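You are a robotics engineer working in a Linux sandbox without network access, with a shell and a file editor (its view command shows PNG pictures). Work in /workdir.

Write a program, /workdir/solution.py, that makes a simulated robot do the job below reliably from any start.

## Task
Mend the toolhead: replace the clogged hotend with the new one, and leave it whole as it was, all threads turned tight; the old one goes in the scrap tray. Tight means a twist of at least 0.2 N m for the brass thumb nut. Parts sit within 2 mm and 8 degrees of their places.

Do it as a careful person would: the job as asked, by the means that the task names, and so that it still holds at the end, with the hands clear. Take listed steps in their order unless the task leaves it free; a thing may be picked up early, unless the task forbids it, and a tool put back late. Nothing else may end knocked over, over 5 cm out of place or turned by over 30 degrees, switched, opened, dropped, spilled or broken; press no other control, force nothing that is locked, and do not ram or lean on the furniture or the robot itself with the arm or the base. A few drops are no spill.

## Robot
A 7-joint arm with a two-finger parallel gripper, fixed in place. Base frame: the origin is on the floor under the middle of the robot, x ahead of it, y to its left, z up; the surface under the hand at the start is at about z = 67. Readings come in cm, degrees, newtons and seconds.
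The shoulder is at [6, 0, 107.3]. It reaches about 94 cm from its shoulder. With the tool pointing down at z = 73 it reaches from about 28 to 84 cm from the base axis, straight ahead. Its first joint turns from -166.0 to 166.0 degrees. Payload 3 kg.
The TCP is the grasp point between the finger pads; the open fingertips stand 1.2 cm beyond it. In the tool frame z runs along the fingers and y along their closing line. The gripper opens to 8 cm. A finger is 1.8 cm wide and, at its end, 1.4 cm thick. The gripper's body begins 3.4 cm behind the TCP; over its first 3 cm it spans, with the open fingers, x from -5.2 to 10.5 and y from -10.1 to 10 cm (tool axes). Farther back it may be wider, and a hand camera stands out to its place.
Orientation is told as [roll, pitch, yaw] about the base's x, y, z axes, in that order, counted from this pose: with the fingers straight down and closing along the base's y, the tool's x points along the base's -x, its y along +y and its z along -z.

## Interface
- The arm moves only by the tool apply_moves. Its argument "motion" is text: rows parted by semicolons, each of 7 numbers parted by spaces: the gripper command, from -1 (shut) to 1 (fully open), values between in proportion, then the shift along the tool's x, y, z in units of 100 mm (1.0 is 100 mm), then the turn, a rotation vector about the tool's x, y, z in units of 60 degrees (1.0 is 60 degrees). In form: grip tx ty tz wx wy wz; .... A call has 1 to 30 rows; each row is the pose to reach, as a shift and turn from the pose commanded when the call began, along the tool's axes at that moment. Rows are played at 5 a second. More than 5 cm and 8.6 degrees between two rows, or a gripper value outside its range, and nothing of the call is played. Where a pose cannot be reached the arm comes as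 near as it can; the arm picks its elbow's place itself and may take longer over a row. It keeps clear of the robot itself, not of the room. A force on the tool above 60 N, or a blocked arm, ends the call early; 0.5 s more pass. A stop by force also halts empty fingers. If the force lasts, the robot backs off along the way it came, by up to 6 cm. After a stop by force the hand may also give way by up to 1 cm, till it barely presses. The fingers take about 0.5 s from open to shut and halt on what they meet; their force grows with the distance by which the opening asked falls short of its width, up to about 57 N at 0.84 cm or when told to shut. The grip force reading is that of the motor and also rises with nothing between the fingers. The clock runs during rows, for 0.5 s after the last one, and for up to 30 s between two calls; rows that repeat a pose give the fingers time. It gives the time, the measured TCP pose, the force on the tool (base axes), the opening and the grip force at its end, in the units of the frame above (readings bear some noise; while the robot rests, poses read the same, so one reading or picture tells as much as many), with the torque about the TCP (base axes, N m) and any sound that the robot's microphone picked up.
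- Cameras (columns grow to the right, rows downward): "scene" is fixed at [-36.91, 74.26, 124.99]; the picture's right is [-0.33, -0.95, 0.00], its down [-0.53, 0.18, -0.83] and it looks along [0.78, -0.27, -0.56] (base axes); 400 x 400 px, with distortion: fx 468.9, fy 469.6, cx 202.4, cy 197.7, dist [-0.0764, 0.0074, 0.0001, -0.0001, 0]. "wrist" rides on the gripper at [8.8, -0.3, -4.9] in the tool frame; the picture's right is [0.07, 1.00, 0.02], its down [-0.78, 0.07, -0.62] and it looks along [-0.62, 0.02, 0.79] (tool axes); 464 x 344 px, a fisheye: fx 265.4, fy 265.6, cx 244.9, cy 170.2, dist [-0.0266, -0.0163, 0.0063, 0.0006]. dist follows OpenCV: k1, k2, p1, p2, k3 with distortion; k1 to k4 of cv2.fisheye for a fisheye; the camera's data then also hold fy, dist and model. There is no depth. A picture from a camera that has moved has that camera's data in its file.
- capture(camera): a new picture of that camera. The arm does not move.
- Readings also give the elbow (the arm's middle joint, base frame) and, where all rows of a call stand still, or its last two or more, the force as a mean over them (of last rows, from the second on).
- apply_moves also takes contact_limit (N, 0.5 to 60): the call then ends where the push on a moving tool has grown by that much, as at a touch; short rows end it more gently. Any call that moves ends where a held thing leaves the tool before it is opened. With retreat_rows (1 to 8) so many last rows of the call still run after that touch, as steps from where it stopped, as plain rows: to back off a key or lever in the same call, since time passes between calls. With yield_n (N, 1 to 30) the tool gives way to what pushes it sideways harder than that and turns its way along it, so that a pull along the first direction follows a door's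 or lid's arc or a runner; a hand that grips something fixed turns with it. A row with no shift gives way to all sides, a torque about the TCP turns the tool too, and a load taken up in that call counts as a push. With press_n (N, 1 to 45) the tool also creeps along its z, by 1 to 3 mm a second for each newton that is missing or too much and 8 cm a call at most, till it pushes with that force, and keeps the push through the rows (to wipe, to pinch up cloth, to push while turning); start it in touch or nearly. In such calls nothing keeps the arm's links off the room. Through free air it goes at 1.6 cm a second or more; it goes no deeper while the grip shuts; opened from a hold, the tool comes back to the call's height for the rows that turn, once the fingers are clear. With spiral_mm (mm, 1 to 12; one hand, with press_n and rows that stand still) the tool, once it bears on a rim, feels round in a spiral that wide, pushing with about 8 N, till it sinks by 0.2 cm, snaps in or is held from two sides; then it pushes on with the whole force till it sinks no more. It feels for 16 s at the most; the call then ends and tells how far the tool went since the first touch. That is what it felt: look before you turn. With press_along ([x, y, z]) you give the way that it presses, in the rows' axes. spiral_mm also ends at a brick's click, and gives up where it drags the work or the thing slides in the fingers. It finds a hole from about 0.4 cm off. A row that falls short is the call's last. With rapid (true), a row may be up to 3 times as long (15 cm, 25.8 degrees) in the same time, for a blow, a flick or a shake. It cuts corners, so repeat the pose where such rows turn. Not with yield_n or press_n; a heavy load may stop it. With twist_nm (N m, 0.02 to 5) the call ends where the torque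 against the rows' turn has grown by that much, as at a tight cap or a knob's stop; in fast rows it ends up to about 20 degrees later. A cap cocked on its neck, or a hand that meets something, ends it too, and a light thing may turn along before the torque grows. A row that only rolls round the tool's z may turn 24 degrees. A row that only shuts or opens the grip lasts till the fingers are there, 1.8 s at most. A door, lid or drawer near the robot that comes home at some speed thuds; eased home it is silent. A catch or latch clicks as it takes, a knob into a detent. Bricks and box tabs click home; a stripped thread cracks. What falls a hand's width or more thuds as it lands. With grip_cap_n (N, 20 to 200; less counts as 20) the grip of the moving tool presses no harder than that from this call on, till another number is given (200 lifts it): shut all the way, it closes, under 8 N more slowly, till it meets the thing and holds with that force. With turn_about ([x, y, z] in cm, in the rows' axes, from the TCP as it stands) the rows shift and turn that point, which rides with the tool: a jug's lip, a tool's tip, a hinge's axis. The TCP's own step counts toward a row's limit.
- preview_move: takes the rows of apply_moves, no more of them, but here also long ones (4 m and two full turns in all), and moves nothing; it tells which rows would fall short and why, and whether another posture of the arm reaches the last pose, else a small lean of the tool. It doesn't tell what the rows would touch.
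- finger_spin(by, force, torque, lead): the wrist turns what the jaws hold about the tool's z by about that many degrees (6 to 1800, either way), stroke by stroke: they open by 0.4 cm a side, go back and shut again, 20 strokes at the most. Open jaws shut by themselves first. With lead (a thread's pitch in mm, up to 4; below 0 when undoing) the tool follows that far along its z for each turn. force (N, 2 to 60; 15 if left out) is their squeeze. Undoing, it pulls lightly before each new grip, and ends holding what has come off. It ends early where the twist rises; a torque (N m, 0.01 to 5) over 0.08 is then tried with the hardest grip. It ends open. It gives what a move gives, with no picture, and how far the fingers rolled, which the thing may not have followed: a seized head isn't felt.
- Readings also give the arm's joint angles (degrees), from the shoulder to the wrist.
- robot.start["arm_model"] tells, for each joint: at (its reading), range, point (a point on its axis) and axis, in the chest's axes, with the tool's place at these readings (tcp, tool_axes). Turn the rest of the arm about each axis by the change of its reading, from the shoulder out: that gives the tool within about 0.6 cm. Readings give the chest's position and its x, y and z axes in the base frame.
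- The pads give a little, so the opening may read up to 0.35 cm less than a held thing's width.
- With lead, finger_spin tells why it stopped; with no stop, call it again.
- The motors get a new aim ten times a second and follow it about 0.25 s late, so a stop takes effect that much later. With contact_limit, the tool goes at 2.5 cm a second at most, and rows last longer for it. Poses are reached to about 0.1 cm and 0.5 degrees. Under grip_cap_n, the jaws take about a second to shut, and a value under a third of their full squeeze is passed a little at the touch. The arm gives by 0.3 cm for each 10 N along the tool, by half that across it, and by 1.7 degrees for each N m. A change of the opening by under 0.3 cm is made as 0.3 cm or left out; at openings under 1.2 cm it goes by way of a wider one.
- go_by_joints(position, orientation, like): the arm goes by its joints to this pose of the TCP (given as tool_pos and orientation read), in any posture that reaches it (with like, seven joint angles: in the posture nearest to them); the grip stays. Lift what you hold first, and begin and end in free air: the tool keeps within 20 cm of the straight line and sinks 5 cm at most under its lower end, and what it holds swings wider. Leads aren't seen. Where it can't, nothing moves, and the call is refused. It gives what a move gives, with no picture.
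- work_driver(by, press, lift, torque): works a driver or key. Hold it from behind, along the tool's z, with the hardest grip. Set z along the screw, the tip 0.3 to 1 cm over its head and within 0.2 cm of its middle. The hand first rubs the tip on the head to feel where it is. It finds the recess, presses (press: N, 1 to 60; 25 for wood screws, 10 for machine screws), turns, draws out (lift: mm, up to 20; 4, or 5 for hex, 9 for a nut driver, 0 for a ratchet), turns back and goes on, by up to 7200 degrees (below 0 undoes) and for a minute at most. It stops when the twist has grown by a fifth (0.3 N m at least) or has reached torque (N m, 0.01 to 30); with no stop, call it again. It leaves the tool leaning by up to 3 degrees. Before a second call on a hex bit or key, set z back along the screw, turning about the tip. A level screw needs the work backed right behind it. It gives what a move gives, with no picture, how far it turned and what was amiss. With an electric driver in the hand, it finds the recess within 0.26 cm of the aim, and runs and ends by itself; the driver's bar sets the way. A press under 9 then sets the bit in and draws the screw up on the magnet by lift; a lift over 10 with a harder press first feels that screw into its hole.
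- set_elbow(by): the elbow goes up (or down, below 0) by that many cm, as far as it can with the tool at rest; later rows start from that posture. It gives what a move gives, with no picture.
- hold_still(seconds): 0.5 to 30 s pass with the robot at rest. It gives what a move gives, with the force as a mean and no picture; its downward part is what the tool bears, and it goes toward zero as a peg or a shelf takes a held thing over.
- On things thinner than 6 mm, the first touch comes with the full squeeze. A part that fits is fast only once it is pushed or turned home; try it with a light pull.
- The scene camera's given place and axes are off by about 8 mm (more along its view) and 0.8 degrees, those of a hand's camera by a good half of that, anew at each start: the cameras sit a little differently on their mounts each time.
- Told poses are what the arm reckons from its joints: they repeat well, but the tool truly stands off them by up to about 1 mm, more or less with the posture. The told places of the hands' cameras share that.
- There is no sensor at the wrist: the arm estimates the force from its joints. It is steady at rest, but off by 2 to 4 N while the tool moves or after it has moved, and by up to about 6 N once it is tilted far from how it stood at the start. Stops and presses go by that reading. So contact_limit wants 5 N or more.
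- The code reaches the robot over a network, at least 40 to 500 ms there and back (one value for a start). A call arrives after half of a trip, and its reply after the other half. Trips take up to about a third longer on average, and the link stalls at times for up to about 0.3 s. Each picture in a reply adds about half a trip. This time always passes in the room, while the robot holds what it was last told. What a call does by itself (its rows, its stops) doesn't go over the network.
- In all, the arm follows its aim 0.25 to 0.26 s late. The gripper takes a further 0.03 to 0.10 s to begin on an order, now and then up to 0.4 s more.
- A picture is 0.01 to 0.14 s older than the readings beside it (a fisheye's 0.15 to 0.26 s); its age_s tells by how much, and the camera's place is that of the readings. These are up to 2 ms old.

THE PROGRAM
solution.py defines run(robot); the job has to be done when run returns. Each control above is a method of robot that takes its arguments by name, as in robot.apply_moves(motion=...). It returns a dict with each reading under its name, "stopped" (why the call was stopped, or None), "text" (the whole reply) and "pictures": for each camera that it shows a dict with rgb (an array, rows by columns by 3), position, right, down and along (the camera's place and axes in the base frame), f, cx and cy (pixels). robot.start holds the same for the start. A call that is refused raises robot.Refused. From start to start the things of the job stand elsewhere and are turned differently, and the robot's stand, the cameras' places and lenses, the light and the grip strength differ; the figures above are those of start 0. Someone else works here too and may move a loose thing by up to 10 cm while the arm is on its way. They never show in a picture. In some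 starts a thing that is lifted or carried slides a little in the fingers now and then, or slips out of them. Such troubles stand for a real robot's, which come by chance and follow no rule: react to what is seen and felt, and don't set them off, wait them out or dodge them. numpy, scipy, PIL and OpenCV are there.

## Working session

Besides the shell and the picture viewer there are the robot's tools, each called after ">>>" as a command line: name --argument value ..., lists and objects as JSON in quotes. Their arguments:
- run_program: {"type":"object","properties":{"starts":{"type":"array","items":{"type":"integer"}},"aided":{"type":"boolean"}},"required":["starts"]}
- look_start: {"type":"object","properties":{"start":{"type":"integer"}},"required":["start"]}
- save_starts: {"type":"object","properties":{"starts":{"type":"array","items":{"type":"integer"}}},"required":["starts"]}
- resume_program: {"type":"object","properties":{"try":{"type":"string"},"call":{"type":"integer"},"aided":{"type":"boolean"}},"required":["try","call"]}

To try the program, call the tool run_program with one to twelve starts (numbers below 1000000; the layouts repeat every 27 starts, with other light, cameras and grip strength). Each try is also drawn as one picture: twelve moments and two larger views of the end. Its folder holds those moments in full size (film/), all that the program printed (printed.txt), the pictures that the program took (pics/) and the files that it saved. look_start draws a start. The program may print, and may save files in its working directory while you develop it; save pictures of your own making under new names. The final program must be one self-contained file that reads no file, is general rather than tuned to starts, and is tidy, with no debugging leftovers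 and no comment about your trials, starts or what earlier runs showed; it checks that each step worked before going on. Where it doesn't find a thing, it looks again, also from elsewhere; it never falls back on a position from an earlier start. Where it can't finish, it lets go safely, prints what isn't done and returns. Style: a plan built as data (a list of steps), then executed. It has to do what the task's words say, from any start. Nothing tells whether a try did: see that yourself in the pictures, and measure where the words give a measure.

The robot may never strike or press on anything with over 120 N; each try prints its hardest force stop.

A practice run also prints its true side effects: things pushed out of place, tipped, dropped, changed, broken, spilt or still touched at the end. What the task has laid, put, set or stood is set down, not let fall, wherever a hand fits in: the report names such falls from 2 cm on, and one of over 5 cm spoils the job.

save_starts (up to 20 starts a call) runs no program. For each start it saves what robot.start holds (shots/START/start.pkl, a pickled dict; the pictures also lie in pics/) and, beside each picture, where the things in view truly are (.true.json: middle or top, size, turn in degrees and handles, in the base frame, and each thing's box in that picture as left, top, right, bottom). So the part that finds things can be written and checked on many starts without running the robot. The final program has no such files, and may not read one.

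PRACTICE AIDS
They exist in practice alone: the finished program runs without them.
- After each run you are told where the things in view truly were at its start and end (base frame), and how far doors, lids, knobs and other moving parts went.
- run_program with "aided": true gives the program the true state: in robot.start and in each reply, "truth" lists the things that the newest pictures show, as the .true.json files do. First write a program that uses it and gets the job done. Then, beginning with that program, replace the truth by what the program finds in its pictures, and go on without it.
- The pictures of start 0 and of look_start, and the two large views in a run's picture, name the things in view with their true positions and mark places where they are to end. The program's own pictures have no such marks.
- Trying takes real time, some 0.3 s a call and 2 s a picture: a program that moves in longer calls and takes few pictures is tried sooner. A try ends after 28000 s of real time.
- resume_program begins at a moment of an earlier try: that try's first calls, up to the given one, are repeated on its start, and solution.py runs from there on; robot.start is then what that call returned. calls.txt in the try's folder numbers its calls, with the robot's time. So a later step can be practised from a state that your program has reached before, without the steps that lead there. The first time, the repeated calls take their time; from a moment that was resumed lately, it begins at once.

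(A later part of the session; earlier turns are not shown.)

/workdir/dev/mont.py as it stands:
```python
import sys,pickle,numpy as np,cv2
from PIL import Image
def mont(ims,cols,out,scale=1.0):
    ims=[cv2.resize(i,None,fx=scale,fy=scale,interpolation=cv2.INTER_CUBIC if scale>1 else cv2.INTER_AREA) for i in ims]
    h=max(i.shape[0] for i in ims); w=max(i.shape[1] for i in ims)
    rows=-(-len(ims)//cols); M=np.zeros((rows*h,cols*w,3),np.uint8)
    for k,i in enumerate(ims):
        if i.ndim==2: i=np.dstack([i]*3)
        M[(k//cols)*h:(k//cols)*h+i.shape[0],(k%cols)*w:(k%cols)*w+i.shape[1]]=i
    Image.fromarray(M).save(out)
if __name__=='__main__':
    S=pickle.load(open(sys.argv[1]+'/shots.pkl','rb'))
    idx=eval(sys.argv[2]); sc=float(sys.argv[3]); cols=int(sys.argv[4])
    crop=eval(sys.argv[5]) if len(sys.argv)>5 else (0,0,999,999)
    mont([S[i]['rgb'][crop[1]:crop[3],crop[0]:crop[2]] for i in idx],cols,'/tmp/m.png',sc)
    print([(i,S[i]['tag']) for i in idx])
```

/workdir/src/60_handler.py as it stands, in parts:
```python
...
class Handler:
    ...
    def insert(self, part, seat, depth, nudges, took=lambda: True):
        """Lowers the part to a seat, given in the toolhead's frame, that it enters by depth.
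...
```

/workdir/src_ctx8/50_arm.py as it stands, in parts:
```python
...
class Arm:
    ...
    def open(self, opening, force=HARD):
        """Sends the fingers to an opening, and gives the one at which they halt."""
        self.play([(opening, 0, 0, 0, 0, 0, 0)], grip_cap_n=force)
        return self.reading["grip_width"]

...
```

>>> run_program --starts '[575,576,577,578,579,580,581,582,583,584,585,586]'

```text
start 575: the program ran to its end; ended at 861 s after 426 calls; force stops 0; side effects: none; picture: runs/040_start575/film.png
truly, at the start (base frame, cm): new hotend middle [44.8, 57.8, 64.4], turned 54.0 degrees; fan shroud middle [27.5, 63.7, 67.5], turned -1.0 degrees; brass thumb nut middle [23.1, 63.8, 68.0], turned -1.0 degrees; brass thumb nut middle [32.0, 63.6, 68.0], turned -1.0 degrees; clogged hotend middle [27.5, 63.6, 65.7], turned -1.0 degrees; scrap tray top [13.0, 65.8, 63.8], turned 5.0 degrees
truly, at the end (base frame, cm): new hotend middle [27.5, 63.6, 65.7], turned -1.0 degrees; fan shroud middle [27.5, 63.7, 67.5], turned -1.0 degrees; brass thumb nut middle [23.1, 63.8, 68.0], turned 48.0 degrees; brass thumb nut middle [32.0, 63.6, 68.0], turned 95.0 degrees; clogged hotend middle [13.0, 65.9, 64.8], turned 0.0 degrees; scrap tray top [13.0, 65.8, 63.8], turned 5.0 degrees; scrap tray middle [13.0, 65.8, 64.7], turned 5.0 degrees; toolhead leaflet middle [29.0, 91.0, 76.3], turned -4.0 degrees; linear bearing middle [-1.6, 52.3, 64.5], turned -19.0 degrees; levelling wheel middle [-1.2, 73.6, 64.2], turned -35.0 degrees; linear bearing middle [-2.9, 48.6, 64.5], turned -19.0 degrees; levelling wheel middle [-7.1, 69.3, 64.2], turned -42.0 degrees; bearing rest middle [-5.8, 51.7, 63.8], turned -19.0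 degrees; linear bearing middle [-8.7, 54.8, 64.5], turned -19.0 degrees; levelling wheel middle [-9.7, 62.4, 64.2], turned -13.0 degrees; linear bearing middle [-10.0, 51.1, 64.5], turned -19.0 degrees
The right nut is tightened to about 0.40 N m.
The left nut is tightened to about 0.43 N m.
The toolhead is mended.

start 576: the program ran to its end; ended at 820 s after 458 calls; force stops 0; side effects: none; picture: runs/040_start576/film.png
truly, at the start (base frame, cm): new hotend middle [33.7, 54.7, 77.5], turned 139.0 degrees; fan shroud middle [10.8, 62.0, 81.1], turned -41.0 degrees; brass thumb nut middle [6.8, 65.5, 81.7], turned -41.0 degrees; brass thumb nut middle [14.8, 58.6, 81.7], turned -41.0 degrees; clogged hotend middle [10.8, 62.0, 78.9], turned -41.0 degrees; scrap tray top [-0.9, 76.8, 76.7], turned -33.0 degrees; linear bearing middle [-29.1, 77.0, 77.4], turned -19.0 degrees; linear bearing middle [-27.4, 82.0, 77.4], turned -19.0 degrees; bearing rest middle [-32.4, 80.9, 76.6], turned -19.0 degrees; linear bearing middle [-37.4, 79.9, 77.4], turned -19.0 degrees; scrap tray middle [-0.9, 76.8, 77.7], turned -33.0 degrees; levelling wheel middle [-15.3, 85.2, 77.1], turned -64.0 degrees; linear bearing middle [-35.7, 84.8, 77.4], turned -19.0 degrees
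truly, at the end (base frame, cm): new hotend middle [10.7, 62.0, 78.9], turned -41.0 degrees; fan shroud middle [10.8, 62.1, 81.1], turned -41.0 degrees; brass thumb nut middle [6.8, 65.5, 81.7], turned -71.0 degrees; brass thumb nut middle [14.8, 58.6, 81.7], turned 4.0 degrees; clogged hotend middle [-0.8, 77.0, 77.9], turned -41.0 degrees; scrap tray top [-1.0, 76.9, 76.7], turned -33.0 degrees; scrap tray middle [-1.0, 76.9, 77.7], turned -33.0 degrees; toolhead leaflet middle [34.0, 83.0, 90.8], turned -44.0 degrees; levelling wheel middle [-15.3, 85.2, 77.1], turned -64.0 degrees; levelling wheel middle [-7.9, 93.6, 77.1], turned -47.0 degrees; linear bearing middle [-29.1, 77.0, 77.4], turned -19.0 degrees; linear bearing middle [-27.4, 82.0, 77.4], turned -19.0 degrees
fit the new hotend: the new hotend is no longer where it was
The right nut is tightened to about 0.46 N m.
The left nut is tightened to about 0.47 N m.
The toolhead is mended.

start 577: the program ran to its end; ended at 813 s after 463 calls; force stops 0; side effects: none; picture: runs/040_start577/film.png
truly, at the start (base frame, cm): new hotend middle [45.3, -32.4, 73.1], turned 49.0 degrees; fan shroud middle [53.7, -17.2, 76.7], turned -138.0 degrees; brass thumb nut middle [57.6, -13.7, 77.4], turned -138.0 degrees; brass thumb nut middle [49.8, -20.8, 77.6], turned 74.0 degrees; clogged hotend middle [53.7, -17.2, 74.6], turned -138.0 degrees; scrap tray top [68.0, -8.3, 72.3], turned -138.0 degrees; scrap tray middle [68.0, -8.3, 73.3], turned -138.0 degrees; levelling wheel middle [72.8, 2.9, 72.8], turned -115.0 degrees; linear bearing middle [68.6, 12.2, 73.1], turned 174.0 degrees; linear bearing middle [69.0, 16.7, 73.1], turned 174.0 degrees; bearing rest middle [73.1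, 14.0, 72.3], turned 174.0 degrees; linear bearing middle [77.1, 11.3, 73.1], turned 174.0 degrees; levelling wheel middle [83.5, -5.1, 72.8], turned -175.0 degrees; linear bearing middle [77.5, 15.8, 73.1], turned 174.0 degrees; levelling wheel middle [85.0, 6.3, 72.8], turned -168.0 degrees
truly, at the end (base frame, cm): new hotend middle [53.6, -17.2, 74.6], turned -138.0 degrees; fan shroud middle [53.7, -17.2, 76.7], turned -138.0 degrees; brass thumb nut middle [57.6, -13.7, 77.4], turned -119.0 degrees; brass thumb nut middle [49.8, -20.8, 77.4], turned -20.0 degrees; clogged hotend middle [68.1, -8.5, 73.5], turned -140.0 degrees; scrap tray top [68.0, -8.3, 72.3], turned -138.0 degrees; scrap tray middle [68.0, -8.3, 73.3], turned -138.0 degrees; levelling wheel middle [72.8, 2.9, 72.8], turned -115.0 degrees; linear bearing middle [68.6, 12.2, 73.1], turned 174.0 degrees; levelling wheel middle [83.5, -5.1, 72.8], turned -175.0 degrees; toolhead leaflet middle [79.5, -37.4, 85.8], turned -139.0 degrees; linear bearing middle [77.1, 11.3, 73.1], turned 174.0 degrees; linear bearing middle [69.0, 16.7, 73.1], turned 174.0 degrees; bearing rest middle [73.1, 14.0, 72.3], turned 174.0 degrees; levelling wheel middle [85.0, 6.3, 72.8], turned -168.0 degrees; linear bearing middle [77.5, 15.8, 73.1], turned 174.0 degrees
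The right nut is tightened to about 0.48 N m.
The left nut is tightened to about 0.48 N m.
The toolhead is mended.

start 578: the program ran to its end; ended at 801 s after 396 calls; force stops 0; side effects: none; picture: runs/040_start578/film.png
truly, at the start (base frame, cm): new hotend middle [39.2, 52.4, 65.4], turned 97.0 degrees; fan shroud middle [27.2, 51.5, 68.5], turned -50.0 degrees; brass thumb nut middle [24.3, 54.9, 69.2], turned 140.0 degrees; brass thumb nut middle [30.1, 48.1, 69.0], turned -50.0 degrees; clogged hotend middle [27.2, 51.5, 66.7], turned -50.0 degrees; scrap tray top [20.4, 63.8, 64.8], turned -51.0 degrees; linear bearing middle [-2.5, 61.6, 65.4], turned -47.0 degrees; linear bearing middle [0.5, 64.4, 65.4], turned -47.0 degrees; bearing rest middle [-3.4, 65.5, 64.7], turned -47.0 degrees; linear bearing middle [-7.2, 66.6, 65.4], turned -47.0 degrees; linear bearing middle [-4.2, 69.4, 65.4], turned -47.0 degrees; scrap tray middle [20.4, 63.8, 65.8], turned -51.0 degrees
truly, at the end (base frame, cm): new hotend middle [27.2, 51.5, 66.7], turned -50.0 degrees; fan shroud middle [27.2, 51.6, 68.5], turned -50.0 degrees; brass thumb nut middle [24.3, 54.9, 69.0], turned -177.0 degrees; brass thumb nut middle [30.1, 48.1, 69.0], turned 16.0 degrees; clogged hotend middle [20.5, 63.9, 65.8], turned -50.0 degrees; scrap tray top [20.5, 63.9, 64.8], turned -51.0 degrees; scrap tray middle [20.5, 63.9, 65.8], turned -51.0 degrees; toolhead leaflet middle [44.3, 71.3, 77.2], turned -59.0 degrees; levelling wheel middle [11.6, 74.3, 65.2], turned -3.0 degrees; linear bearing middle [0.5, 64.4, 65.4], turned -47.0 degrees; linear bearing middle [-2.5, 61.6, 65.4], turned -47.0 degrees; levelling wheel middle [17.3, 82.1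, 65.2], turned -58.0 degrees; bearing rest middle [-3.4, 65.5, 64.7], turned -47.0 degrees; linear bearing middle [-4.2, 69.4, 65.4], turned -47.0 degrees; linear bearing middle [-7.2, 66.6, 65.4], turned -47.0 degrees; levelling wheel middle [3.6, 80.6, 65.2], turned -44.0 degrees
The right nut is tightened to about 0.59 N m.
The left nut is tightened to about 0.68 N m.
The toolhead is mended.

start 579: the program ran to its end; ended at 687 s after 372 calls; force stops 0; side effects: none; picture: runs/040_start579/film.png
truly, at the start (base frame, cm): new hotend middle [45.1, 48.8, 70.9], turned 36.0 degrees; fan shroud middle [59.1, 41.4, 74.4], turned -89.0 degrees; brass thumb nut middle [59.0, 46.5, 75.1], turned 0.0 degrees; brass thumb nut middle [59.2, 36.2, 75.2], turned -23.0 degrees; clogged hotend middle [59.1, 41.4, 72.3], turned -89.0 degrees; scrap tray top [57.8, 59.0, 70.1], turned -106.0 degrees
truly, at the end (base frame, cm): new hotend middle [59.1, 41.4, 72.3], turned -89.0 degrees; fan shroud middle [59.2, 41.4, 74.4], turned -89.0 degrees; brass thumb nut middle [59.0, 46.5, 75.1], turned -108.0 degrees; brass thumb nut middle [59.2, 36.2, 75.1], turned -160.0 degrees; clogged hotend middle [57.8, 59.0, 71.2], turned -61.0 degrees; scrap tray top [57.8, 59.0, 70.1], turned -106.0 degrees; scrap tray middle [57.8, 59.0, 71.0], turned -106.0 degrees; toolhead leaflet middle [82.3, 46.4, 82.7], turned -100.0 degrees; levelling wheel middle [58.8, 71.6, 70.5], turned -75.0 degrees; levelling wheel middle [70.3, 73.0, 70.5], turned -113.0 degrees; linear bearing middle [44.6, 75.3, 70.8], turned -91.0 degrees; linear bearing middle [39.8, 75.4, 70.8], turned -91.0 degrees; levelling wheel middle [59.9, 82.1, 70.5], turned -129.0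 degrees; bearing rest middle [42.3, 78.9, 70.1], turned -91.0 degrees; levelling wheel middle [69.2, 82.0, 70.5], turned -118.0 degrees; linear bearing middle [44.7, 82.4, 70.8], turned -91.0 degrees
The right nut is tightened to about 0.54 N m.
The left nut is tightened to about 0.72 N m.
The toolhead is mended.

start 580: the program ran to its end; ended at 693 s after 366 calls; force stops 0; side effects: none; picture: runs/040_start580/film.png
truly, at the start (base frame, cm): new hotend middle [33.2, 47.4, 74.4], turned 66.0 degrees; fan shroud middle [22.7, 56.2, 78.1], turned -48.0 degrees; brass thumb nut middle [19.1, 60.1, 78.8], turned -48.0 degrees; brass thumb nut middle [26.3, 52.2, 78.8], turned 28.0 degrees; clogged hotend middle [22.6, 56.1, 75.9], turned -48.0 degrees; scrap tray top [14.7, 68.4, 73.6], turned -51.0 degrees
truly, at the end (base frame, cm): new hotend middle [22.6, 56.1, 75.9], turned -49.0 degrees; fan shroud middle [22.8, 56.2, 78.1], turned -48.0 degrees; brass thumb nut middle [19.1, 60.1, 78.8], turned -149.0 degrees; brass thumb nut middle [26.3, 52.2, 78.8], turned -57.0 degrees; clogged hotend middle [14.7, 68.3, 74.8], turned -30.0 degrees; scrap tray top [14.7, 68.4, 73.6], turned -51.0 degrees; scrap tray middle [14.7, 68.4, 74.6], turned -51.0 degrees; linear bearing middle [-3.0, 71.3, 74.3], turned -64.0 degrees; levelling wheel middle [5.1, 81.5, 74.1], turned 8.0 degrees; toolhead leaflet middle [42.6, 77.9, 86.7], turned -43.0 degrees; linear bearing middle [-7.6, 69.1, 74.3], turned -64.0 degrees; levelling wheel middle [11.8, 86.2, 74.1], turned -76.0 degrees; bearing rest middle [-7.0, 73.7, 73.6], turned -64.0 degrees; linear bearing middle [-6.5, 78.4, 74.3], turned -64.0 degrees; linear bearing middle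 [-11.1, 76.2, 74.3], turned -64.0 degrees; levelling wheel middle [-5.1, 88.9, 74.1], turned -71.0 degrees
The right nut is tightened to about 0.61 N m.
The left nut is tightened to about 0.53 N m.
The toolhead is mended.

start 581: the program ran to its end; ended at 805 s after 438 calls; force stops 0; side effects: none; picture: runs/040_start581/film.png
truly, at the start (base frame, cm): new hotend middle [32.7, 57.6, 71.2], turned -169.0 degrees; fan shroud middle [48.0, 47.6, 74.8], turned -84.0 degrees; brass thumb nut middle [47.4, 52.8, 75.6], turned 23.0 degrees; brass thumb nut middle [48.6, 42.5, 75.6], turned 167.0 degrees; clogged hotend middle [48.0, 47.6, 72.7], turned -84.0 degrees; scrap tray top [47.2, 63.6, 70.5], turned -97.0 degrees
truly, at the end (base frame, cm): new hotend middle [47.9, 47.7, 72.7], turned -84.0 degrees; fan shroud middle [48.1, 47.7, 74.8], turned -84.0 degrees; brass thumb nut middle [47.4, 52.8, 75.5], turned 152.0 degrees; brass thumb nut middle [48.6, 42.5, 75.5], turned 17.0 degrees; clogged hotend middle [47.4, 63.8, 71.6], turned -80.0 degrees; scrap tray top [47.2, 63.6, 70.5], turned -97.0 degrees; scrap tray middle [47.2, 63.6, 71.5], turned -97.0 degrees; levelling wheel middle [47.0, 83.2, 70.9], turned -69.0 degrees; levelling wheel middle [55.9, 81.5, 70.9], turned -63.0 degrees; toolhead leaflet middle [79.8, 43.7, 83.2], turned -98.0 degrees; linear bearing middle [29.1, 80.3, 71.2], turned -53.0 degrees; linear bearing middle [32.7, 82.9, 71.2], turned -53.0 degrees; levelling wheel middle [37.6, 88.0, 70.9], turned -85.0 degrees; bearing rest middle [28.5, 84.8, 70.4], turned -53.0 degrees; linear bearing middle [24.3, 86.7, 71.2], turned -53.0 degrees
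start the right nut: the right nut has slipped out of the fingers
The right nut is tightened to about 0.57 N m.
The left nut is tightened to about 0.62 N m.
The toolhead is mended.

start 582: the program ran to its end; ended at 777 s after 431 calls; force stops 0; side effects: none; picture: runs/040_start582/film.png
truly, at the start (base frame, cm): new hotend middle [37.7, 71.0, 68.2], turned 149.0 degrees; fan shroud middle [28.9, 66.7, 71.2], turned -43.0 degrees; brass thumb nut middle [25.7, 69.8, 71.8], turned 149.0 degrees; brass thumb nut middle [32.2, 63.6, 71.8], turned -43.0 degrees; clogged hotend middle [28.9, 66.7, 69.4], turned -43.0 degrees; scrap tray top [17.1, 71.7, 67.5], turned -38.0 degrees
truly, at the end (base frame, cm): new hotend middle [28.9, 66.7, 69.4], turned -43.0 degrees; fan shroud middle [28.9, 66.8, 71.2], turned -43.0 degrees; brass thumb nut middle [25.7, 69.8, 71.8], turned -5.0 degrees; brass thumb nut middle [32.2, 63.6, 71.8], turned 88.0 degrees; clogged hotend middle [17.1, 71.7, 68.5], turned -40.0 degrees; scrap tray top [17.1, 71.7, 67.5], turned -38.0 degrees; scrap tray middle [17.1, 71.7, 68.5], turned -38.0 degrees; levelling wheel middle [6.9, 90.5, 68.0], turned -32.0 degrees; toolhead leaflet middle [54.9, 81.3, 80.6], turned -45.0 degrees; linear bearing middle [-2.8, 81.5, 68.3], turned -29.0 degrees; linear bearing middle [-4.8, 77.7, 68.3], turned -29.0 degrees; levelling wheel middle [11.3, 100.0, 68.0], turned -1.0 degrees; bearing rest middle [-7.2, 81.5, 67.5], turned -29.0 degrees; levelling wheel middle [4.1, 100.0, 68.0], turned -43.0 degrees; levelling wheel middle [-2.3, 95.1, 68.0], turned -58.0 degrees; linear bearing middle [-9.6, 85.3, 68.3], turned -29.0 degrees
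The right nut is tightened to about 0.36 N m.
The left nut is tightened to about 0.43 N m.
The toolhead is mended.

start 583: the program ran to its end; ended at 796 s after 432 calls; force stops 0; side effects: none; picture: runs/040_start583/film.png
truly, at the start (base frame, cm): new hotend middle [12.0, 67.2, 67.5], turned 25.0 degrees; fan shroud middle [25.8, 66.9, 70.5], turned -50.0 degrees; brass thumb nut middle [23.0, 70.3, 71.2], turned 47.0 degrees; brass thumb nut middle [28.6, 63.5, 71.2], turned 124.0 degrees; clogged hotend middle [25.7, 66.9, 68.7], turned -50.0 degrees; scrap tray top [14.2, 79.9, 66.9], turned -39.0 degrees; red t-shirt middle [60.8, 27.4, 66.7], its own corners (two of the hem, then the upper outer ends) [[54.9, 4.0, 66.7], [36.8, 26.0, 66.8], [54.3, 50.3, 66.8], [82.1, 16.7, 66.8]], the middle of its top edge [74.0, 38.3, 66.7], 100% lying open
truly, at the end (base frame, cm): new hotend middle [25.7, 66.9, 68.7], turned -51.0 degrees; fan shroud middle [25.8, 67.0, 70.5], turned -50.0 degrees; brass thumb nut middle [23.0, 70.3, 71.1], turned 47.0 degrees; brass thumb nut middle [28.6, 63.5, 71.1], turned -89.0 degrees; clogged hotend middle [14.2, 79.8, 67.9], turned -56.0 degrees; scrap tray top [14.2, 79.9, 66.9], turned -39.0 degrees; scrap tray middle [14.2, 79.9, 67.8], turned -39.0 degrees; toolhead leaflet middle [42.8, 82.5, 78.7], turned -53.0 degrees; levelling wheel middle [11.1, 91.4, 67.3], turned -42.0 degrees; linear bearing middle [-3.5, 81.6, 67.6], turned -70.0 degrees; levelling wheel middle [3.8, 91.0, 67.3], turned -38.0 degrees; linear bearing middle [-7.3, 80.3, 67.6], turned -70.0 degrees; bearing rest middle [-6.7, 84.6, 66.9], turned -70.0 degrees; linear bearing middle [-6.0, 88.9, 67.6],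 turned -70.0 degrees; levelling wheel middle [2.8, 97.7, 67.3], turned -78.0 degrees; linear bearing middle [-9.9, 87.5, 67.6], turned -70.0 degrees
The right nut is tightened to about 0.41 N m.
The left nut is tightened to about 0.41 N m.
The toolhead is mended.

start 584: the program ran to its end; ended at 833 s after 447 calls; force stops 0; side effects: none; picture: runs/040_start584/film.png
truly, at the start (base frame, cm): new hotend middle [25.4, 66.1, 79.4], turned -47.0 degrees; fan shroud middle [17.2, 58.8, 82.8], turned -46.0 degrees; brass thumb nut middle [13.7, 62.4, 83.5], turned -46.0 degrees; brass thumb nut middle [20.8, 55.2, 83.6], turned 59.0 degrees; clogged hotend middle [17.2, 58.7, 80.8], turned -46.0 degrees; scrap tray top [2.8, 71.0, 78.6], turned -64.0 degrees; toolhead leaflet middle [28.3, 86.0, 93.5], turned -43.0 degrees
truly, at the end (base frame, cm): new hotend middle [17.2, 58.7, 80.8], turned -46.0 degrees; fan shroud middle [17.2, 58.9, 82.8], turned -46.0 degrees; brass thumb nut middle [13.7, 62.4, 83.5], turned -71.0 degrees; brass thumb nut middle [20.8, 55.2, 83.5], turned -42.0 degrees; clogged hotend middle [2.8, 71.2, 79.8], turned -50.0 degrees; scrap tray top [2.8, 71.0, 78.7], turned -64.0 degrees; scrap tray middle [2.8, 71.0, 79.7], turned -64.0 degrees; toolhead leaflet middle [28.3, 86.0, 93.5], turned -43.0 degrees; levelling wheel middle [0.1, 85.8, 79.1], turned 7.0 degrees; levelling wheel middle [-7.6, 80.8, 79.1], turned -92.0 degrees; levelling wheel middle [-13.2, 88.3, 79.1], turned -20.0 degrees; linear bearing middle [-22.9, 77.0, 79.4], turned -81.0 degrees
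put the shroud back: the shroud is no longer where it was
The right nut is tightened to about 0.43 N m.
The left nut is tightened to about 0.48 N m.
The toolhead is mended.

start 585: the program ran to its end; ended at 764 s after 411 calls; force stops 0; side effects: none; picture: runs/040_start585/film.png
truly, at the start (base frame, cm): new hotend middle [36.4, 70.9, 70.6], turned -94.0 degrees; fan shroud middle [26.2, 66.3, 74.0], turned -45.0 degrees; brass thumb nut middle [22.6, 69.8, 74.8], turned -13.0 degrees; brass thumb nut middle [29.7, 62.8, 74.8], turned -73.0 degrees; clogged hotend middle [26.1, 66.3, 72.0], turned -45.0 degrees; scrap tray top [15.9, 78.5, 69.9], turned -44.0 degrees; linear bearing middle [-7.0, 78.1, 70.6], turned -89.0 degrees; linear bearing middle [-11.3, 78.0, 70.6], turned -89.0 degrees; scrap tray middle [15.9, 78.5, 70.9], turned -44.0 degrees
truly, at the end (base frame, cm): new hotend middle [26.1, 66.3, 72.0], turned -45.0 degrees; fan shroud middle [26.1, 66.4, 74.0], turned -45.0 degrees; brass thumb nut middle [22.6, 69.8, 74.7], turned 9.0 degrees; brass thumb nut middle [29.7, 62.8, 74.7], turned -42.0 degrees; clogged hotend middle [15.9, 78.6, 71.0], turned -52.0 degrees; scrap tray top [15.9, 78.5, 69.9], turned -44.0 degrees; scrap tray middle [15.9, 78.5, 70.9], turned -44.0 degrees; levelling wheel middle [5.7, 86.6, 70.3], turned -51.0 degrees; levelling wheel middle [11.5, 93.1, 70.3], turned -62.0 degrees; toolhead leaflet middle [43.0, 90.8, 81.6], turned -47.0 degrees; linear bearing middle [-7.0, 78.1, 70.6], turned -89.0 degrees; linear bearing middle [-7.1, 85.3, 70.6], turned -89.0 degrees; bearing rest middle [-9.2, 81.7, 69.8], turned -89.0 degrees; linear bearing middle [-11.3, 78.0, 70.6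], turned -89.0 degrees; levelling wheel middle [-3.3, 95.4, 70.3], turned -48.0 degrees; linear bearing middle [-11.4, 85.2, 70.6], turned -89.0 degrees
The right nut is tightened to about 0.49 N m.
The left nut is tightened to about 0.51 N m.
The toolhead is mended.

start 586: the program ran to its end; ended at 1000 s after 607 calls; force stops 0; side effects: none; picture: runs/040_start586/film.png
truly, at the start (base frame, cm): new hotend middle [35.1, 54.3, 74.8], turned -161.0 degrees; fan shroud middle [23.5, 64.8, 78.3], turned -40.0 degrees; brass thumb nut middle [19.6, 68.1, 79.0], turned -40.0 degrees; brass thumb nut middle [27.5, 61.5, 79.0], turned -40.0 degrees; clogged hotend middle [23.5, 64.8, 76.2], turned -40.0 degrees; scrap tray top [10.1, 76.8, 74.0], turned -53.0 degrees
truly, at the end (base frame, cm): new hotend middle [23.5, 64.8, 76.2], turned -40.0 degrees; fan shroud middle [23.5, 64.9, 78.3], turned -40.0 degrees; brass thumb nut middle [19.6, 68.1, 79.0], turned -27.0 degrees; brass thumb nut middle [27.5, 61.5, 79.0], turned -11.0 degrees; clogged hotend middle [10.0, 77.0, 75.2], turned -40.0 degrees; scrap tray top [10.1, 76.9, 74.0], turned -53.0 degrees; scrap tray middle [10.1, 76.9, 75.1], turned -53.0 degrees; levelling wheel middle [-0.5, 83.3, 74.5], turned -68.0 degrees; toolhead leaflet middle [37.7, 93.0, 86.8], turned -32.0 degrees; linear bearing middle [-11.4, 73.5, 74.9], turned -78.0 degrees; levelling wheel middle [-8.2, 87.8, 74.5], turned -9.0 degrees; linear bearing middle [-13.0, 81.2, 74.9], turned -78.0 degrees; bearing rest middle [-14.7, 76.9, 74.0], turned -78.0 degrees; linear bearing middle [-16.3, 72.5, 74.9], turned -78.0 degrees; levelling wheel middle [-3.6, 95.9, 74.5], turned -99.0 degrees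; linear bearing middle [-18.0, 80.2, 74.9], turned -78.0 degrees
start the right nut: the right nut has slipped out of the fingers
start the right nut: the right nut has slipped out of the fingers
The right nut is tightened to about 0.47 N m.
The left nut is tightened to about 0.41 N m.
The toolhead is mended.
```

```bash
cd /workdir; ls runs/040_start575 runs/040_start575/pics | tail -8; python - <<'E'
import sys,glob; sys.path.insert(0,'dev')
from mont import mont; import numpy as np; from PIL import Image
ims=[]
for s in range(575,587):
    f=sorted(glob.glob(f'runs/040_start{s}/pics/*wrist*.png'))
    ims.append(np.array(Image.open(f[-1]).convert('RGB'))[60:290,60:410] if f else np.array(Image.open(f'runs/040_start{s}/film.png').convert('RGB'))[660:930,760:1180])
mont(ims,4,'/tmp/m.png')
E
```

```text
394_wrist.json
394_wrist.png
411_wrist.json
411_wrist.png
425_wrist.json
425_wrist.png
477_wrist.json
477_wrist.png
```

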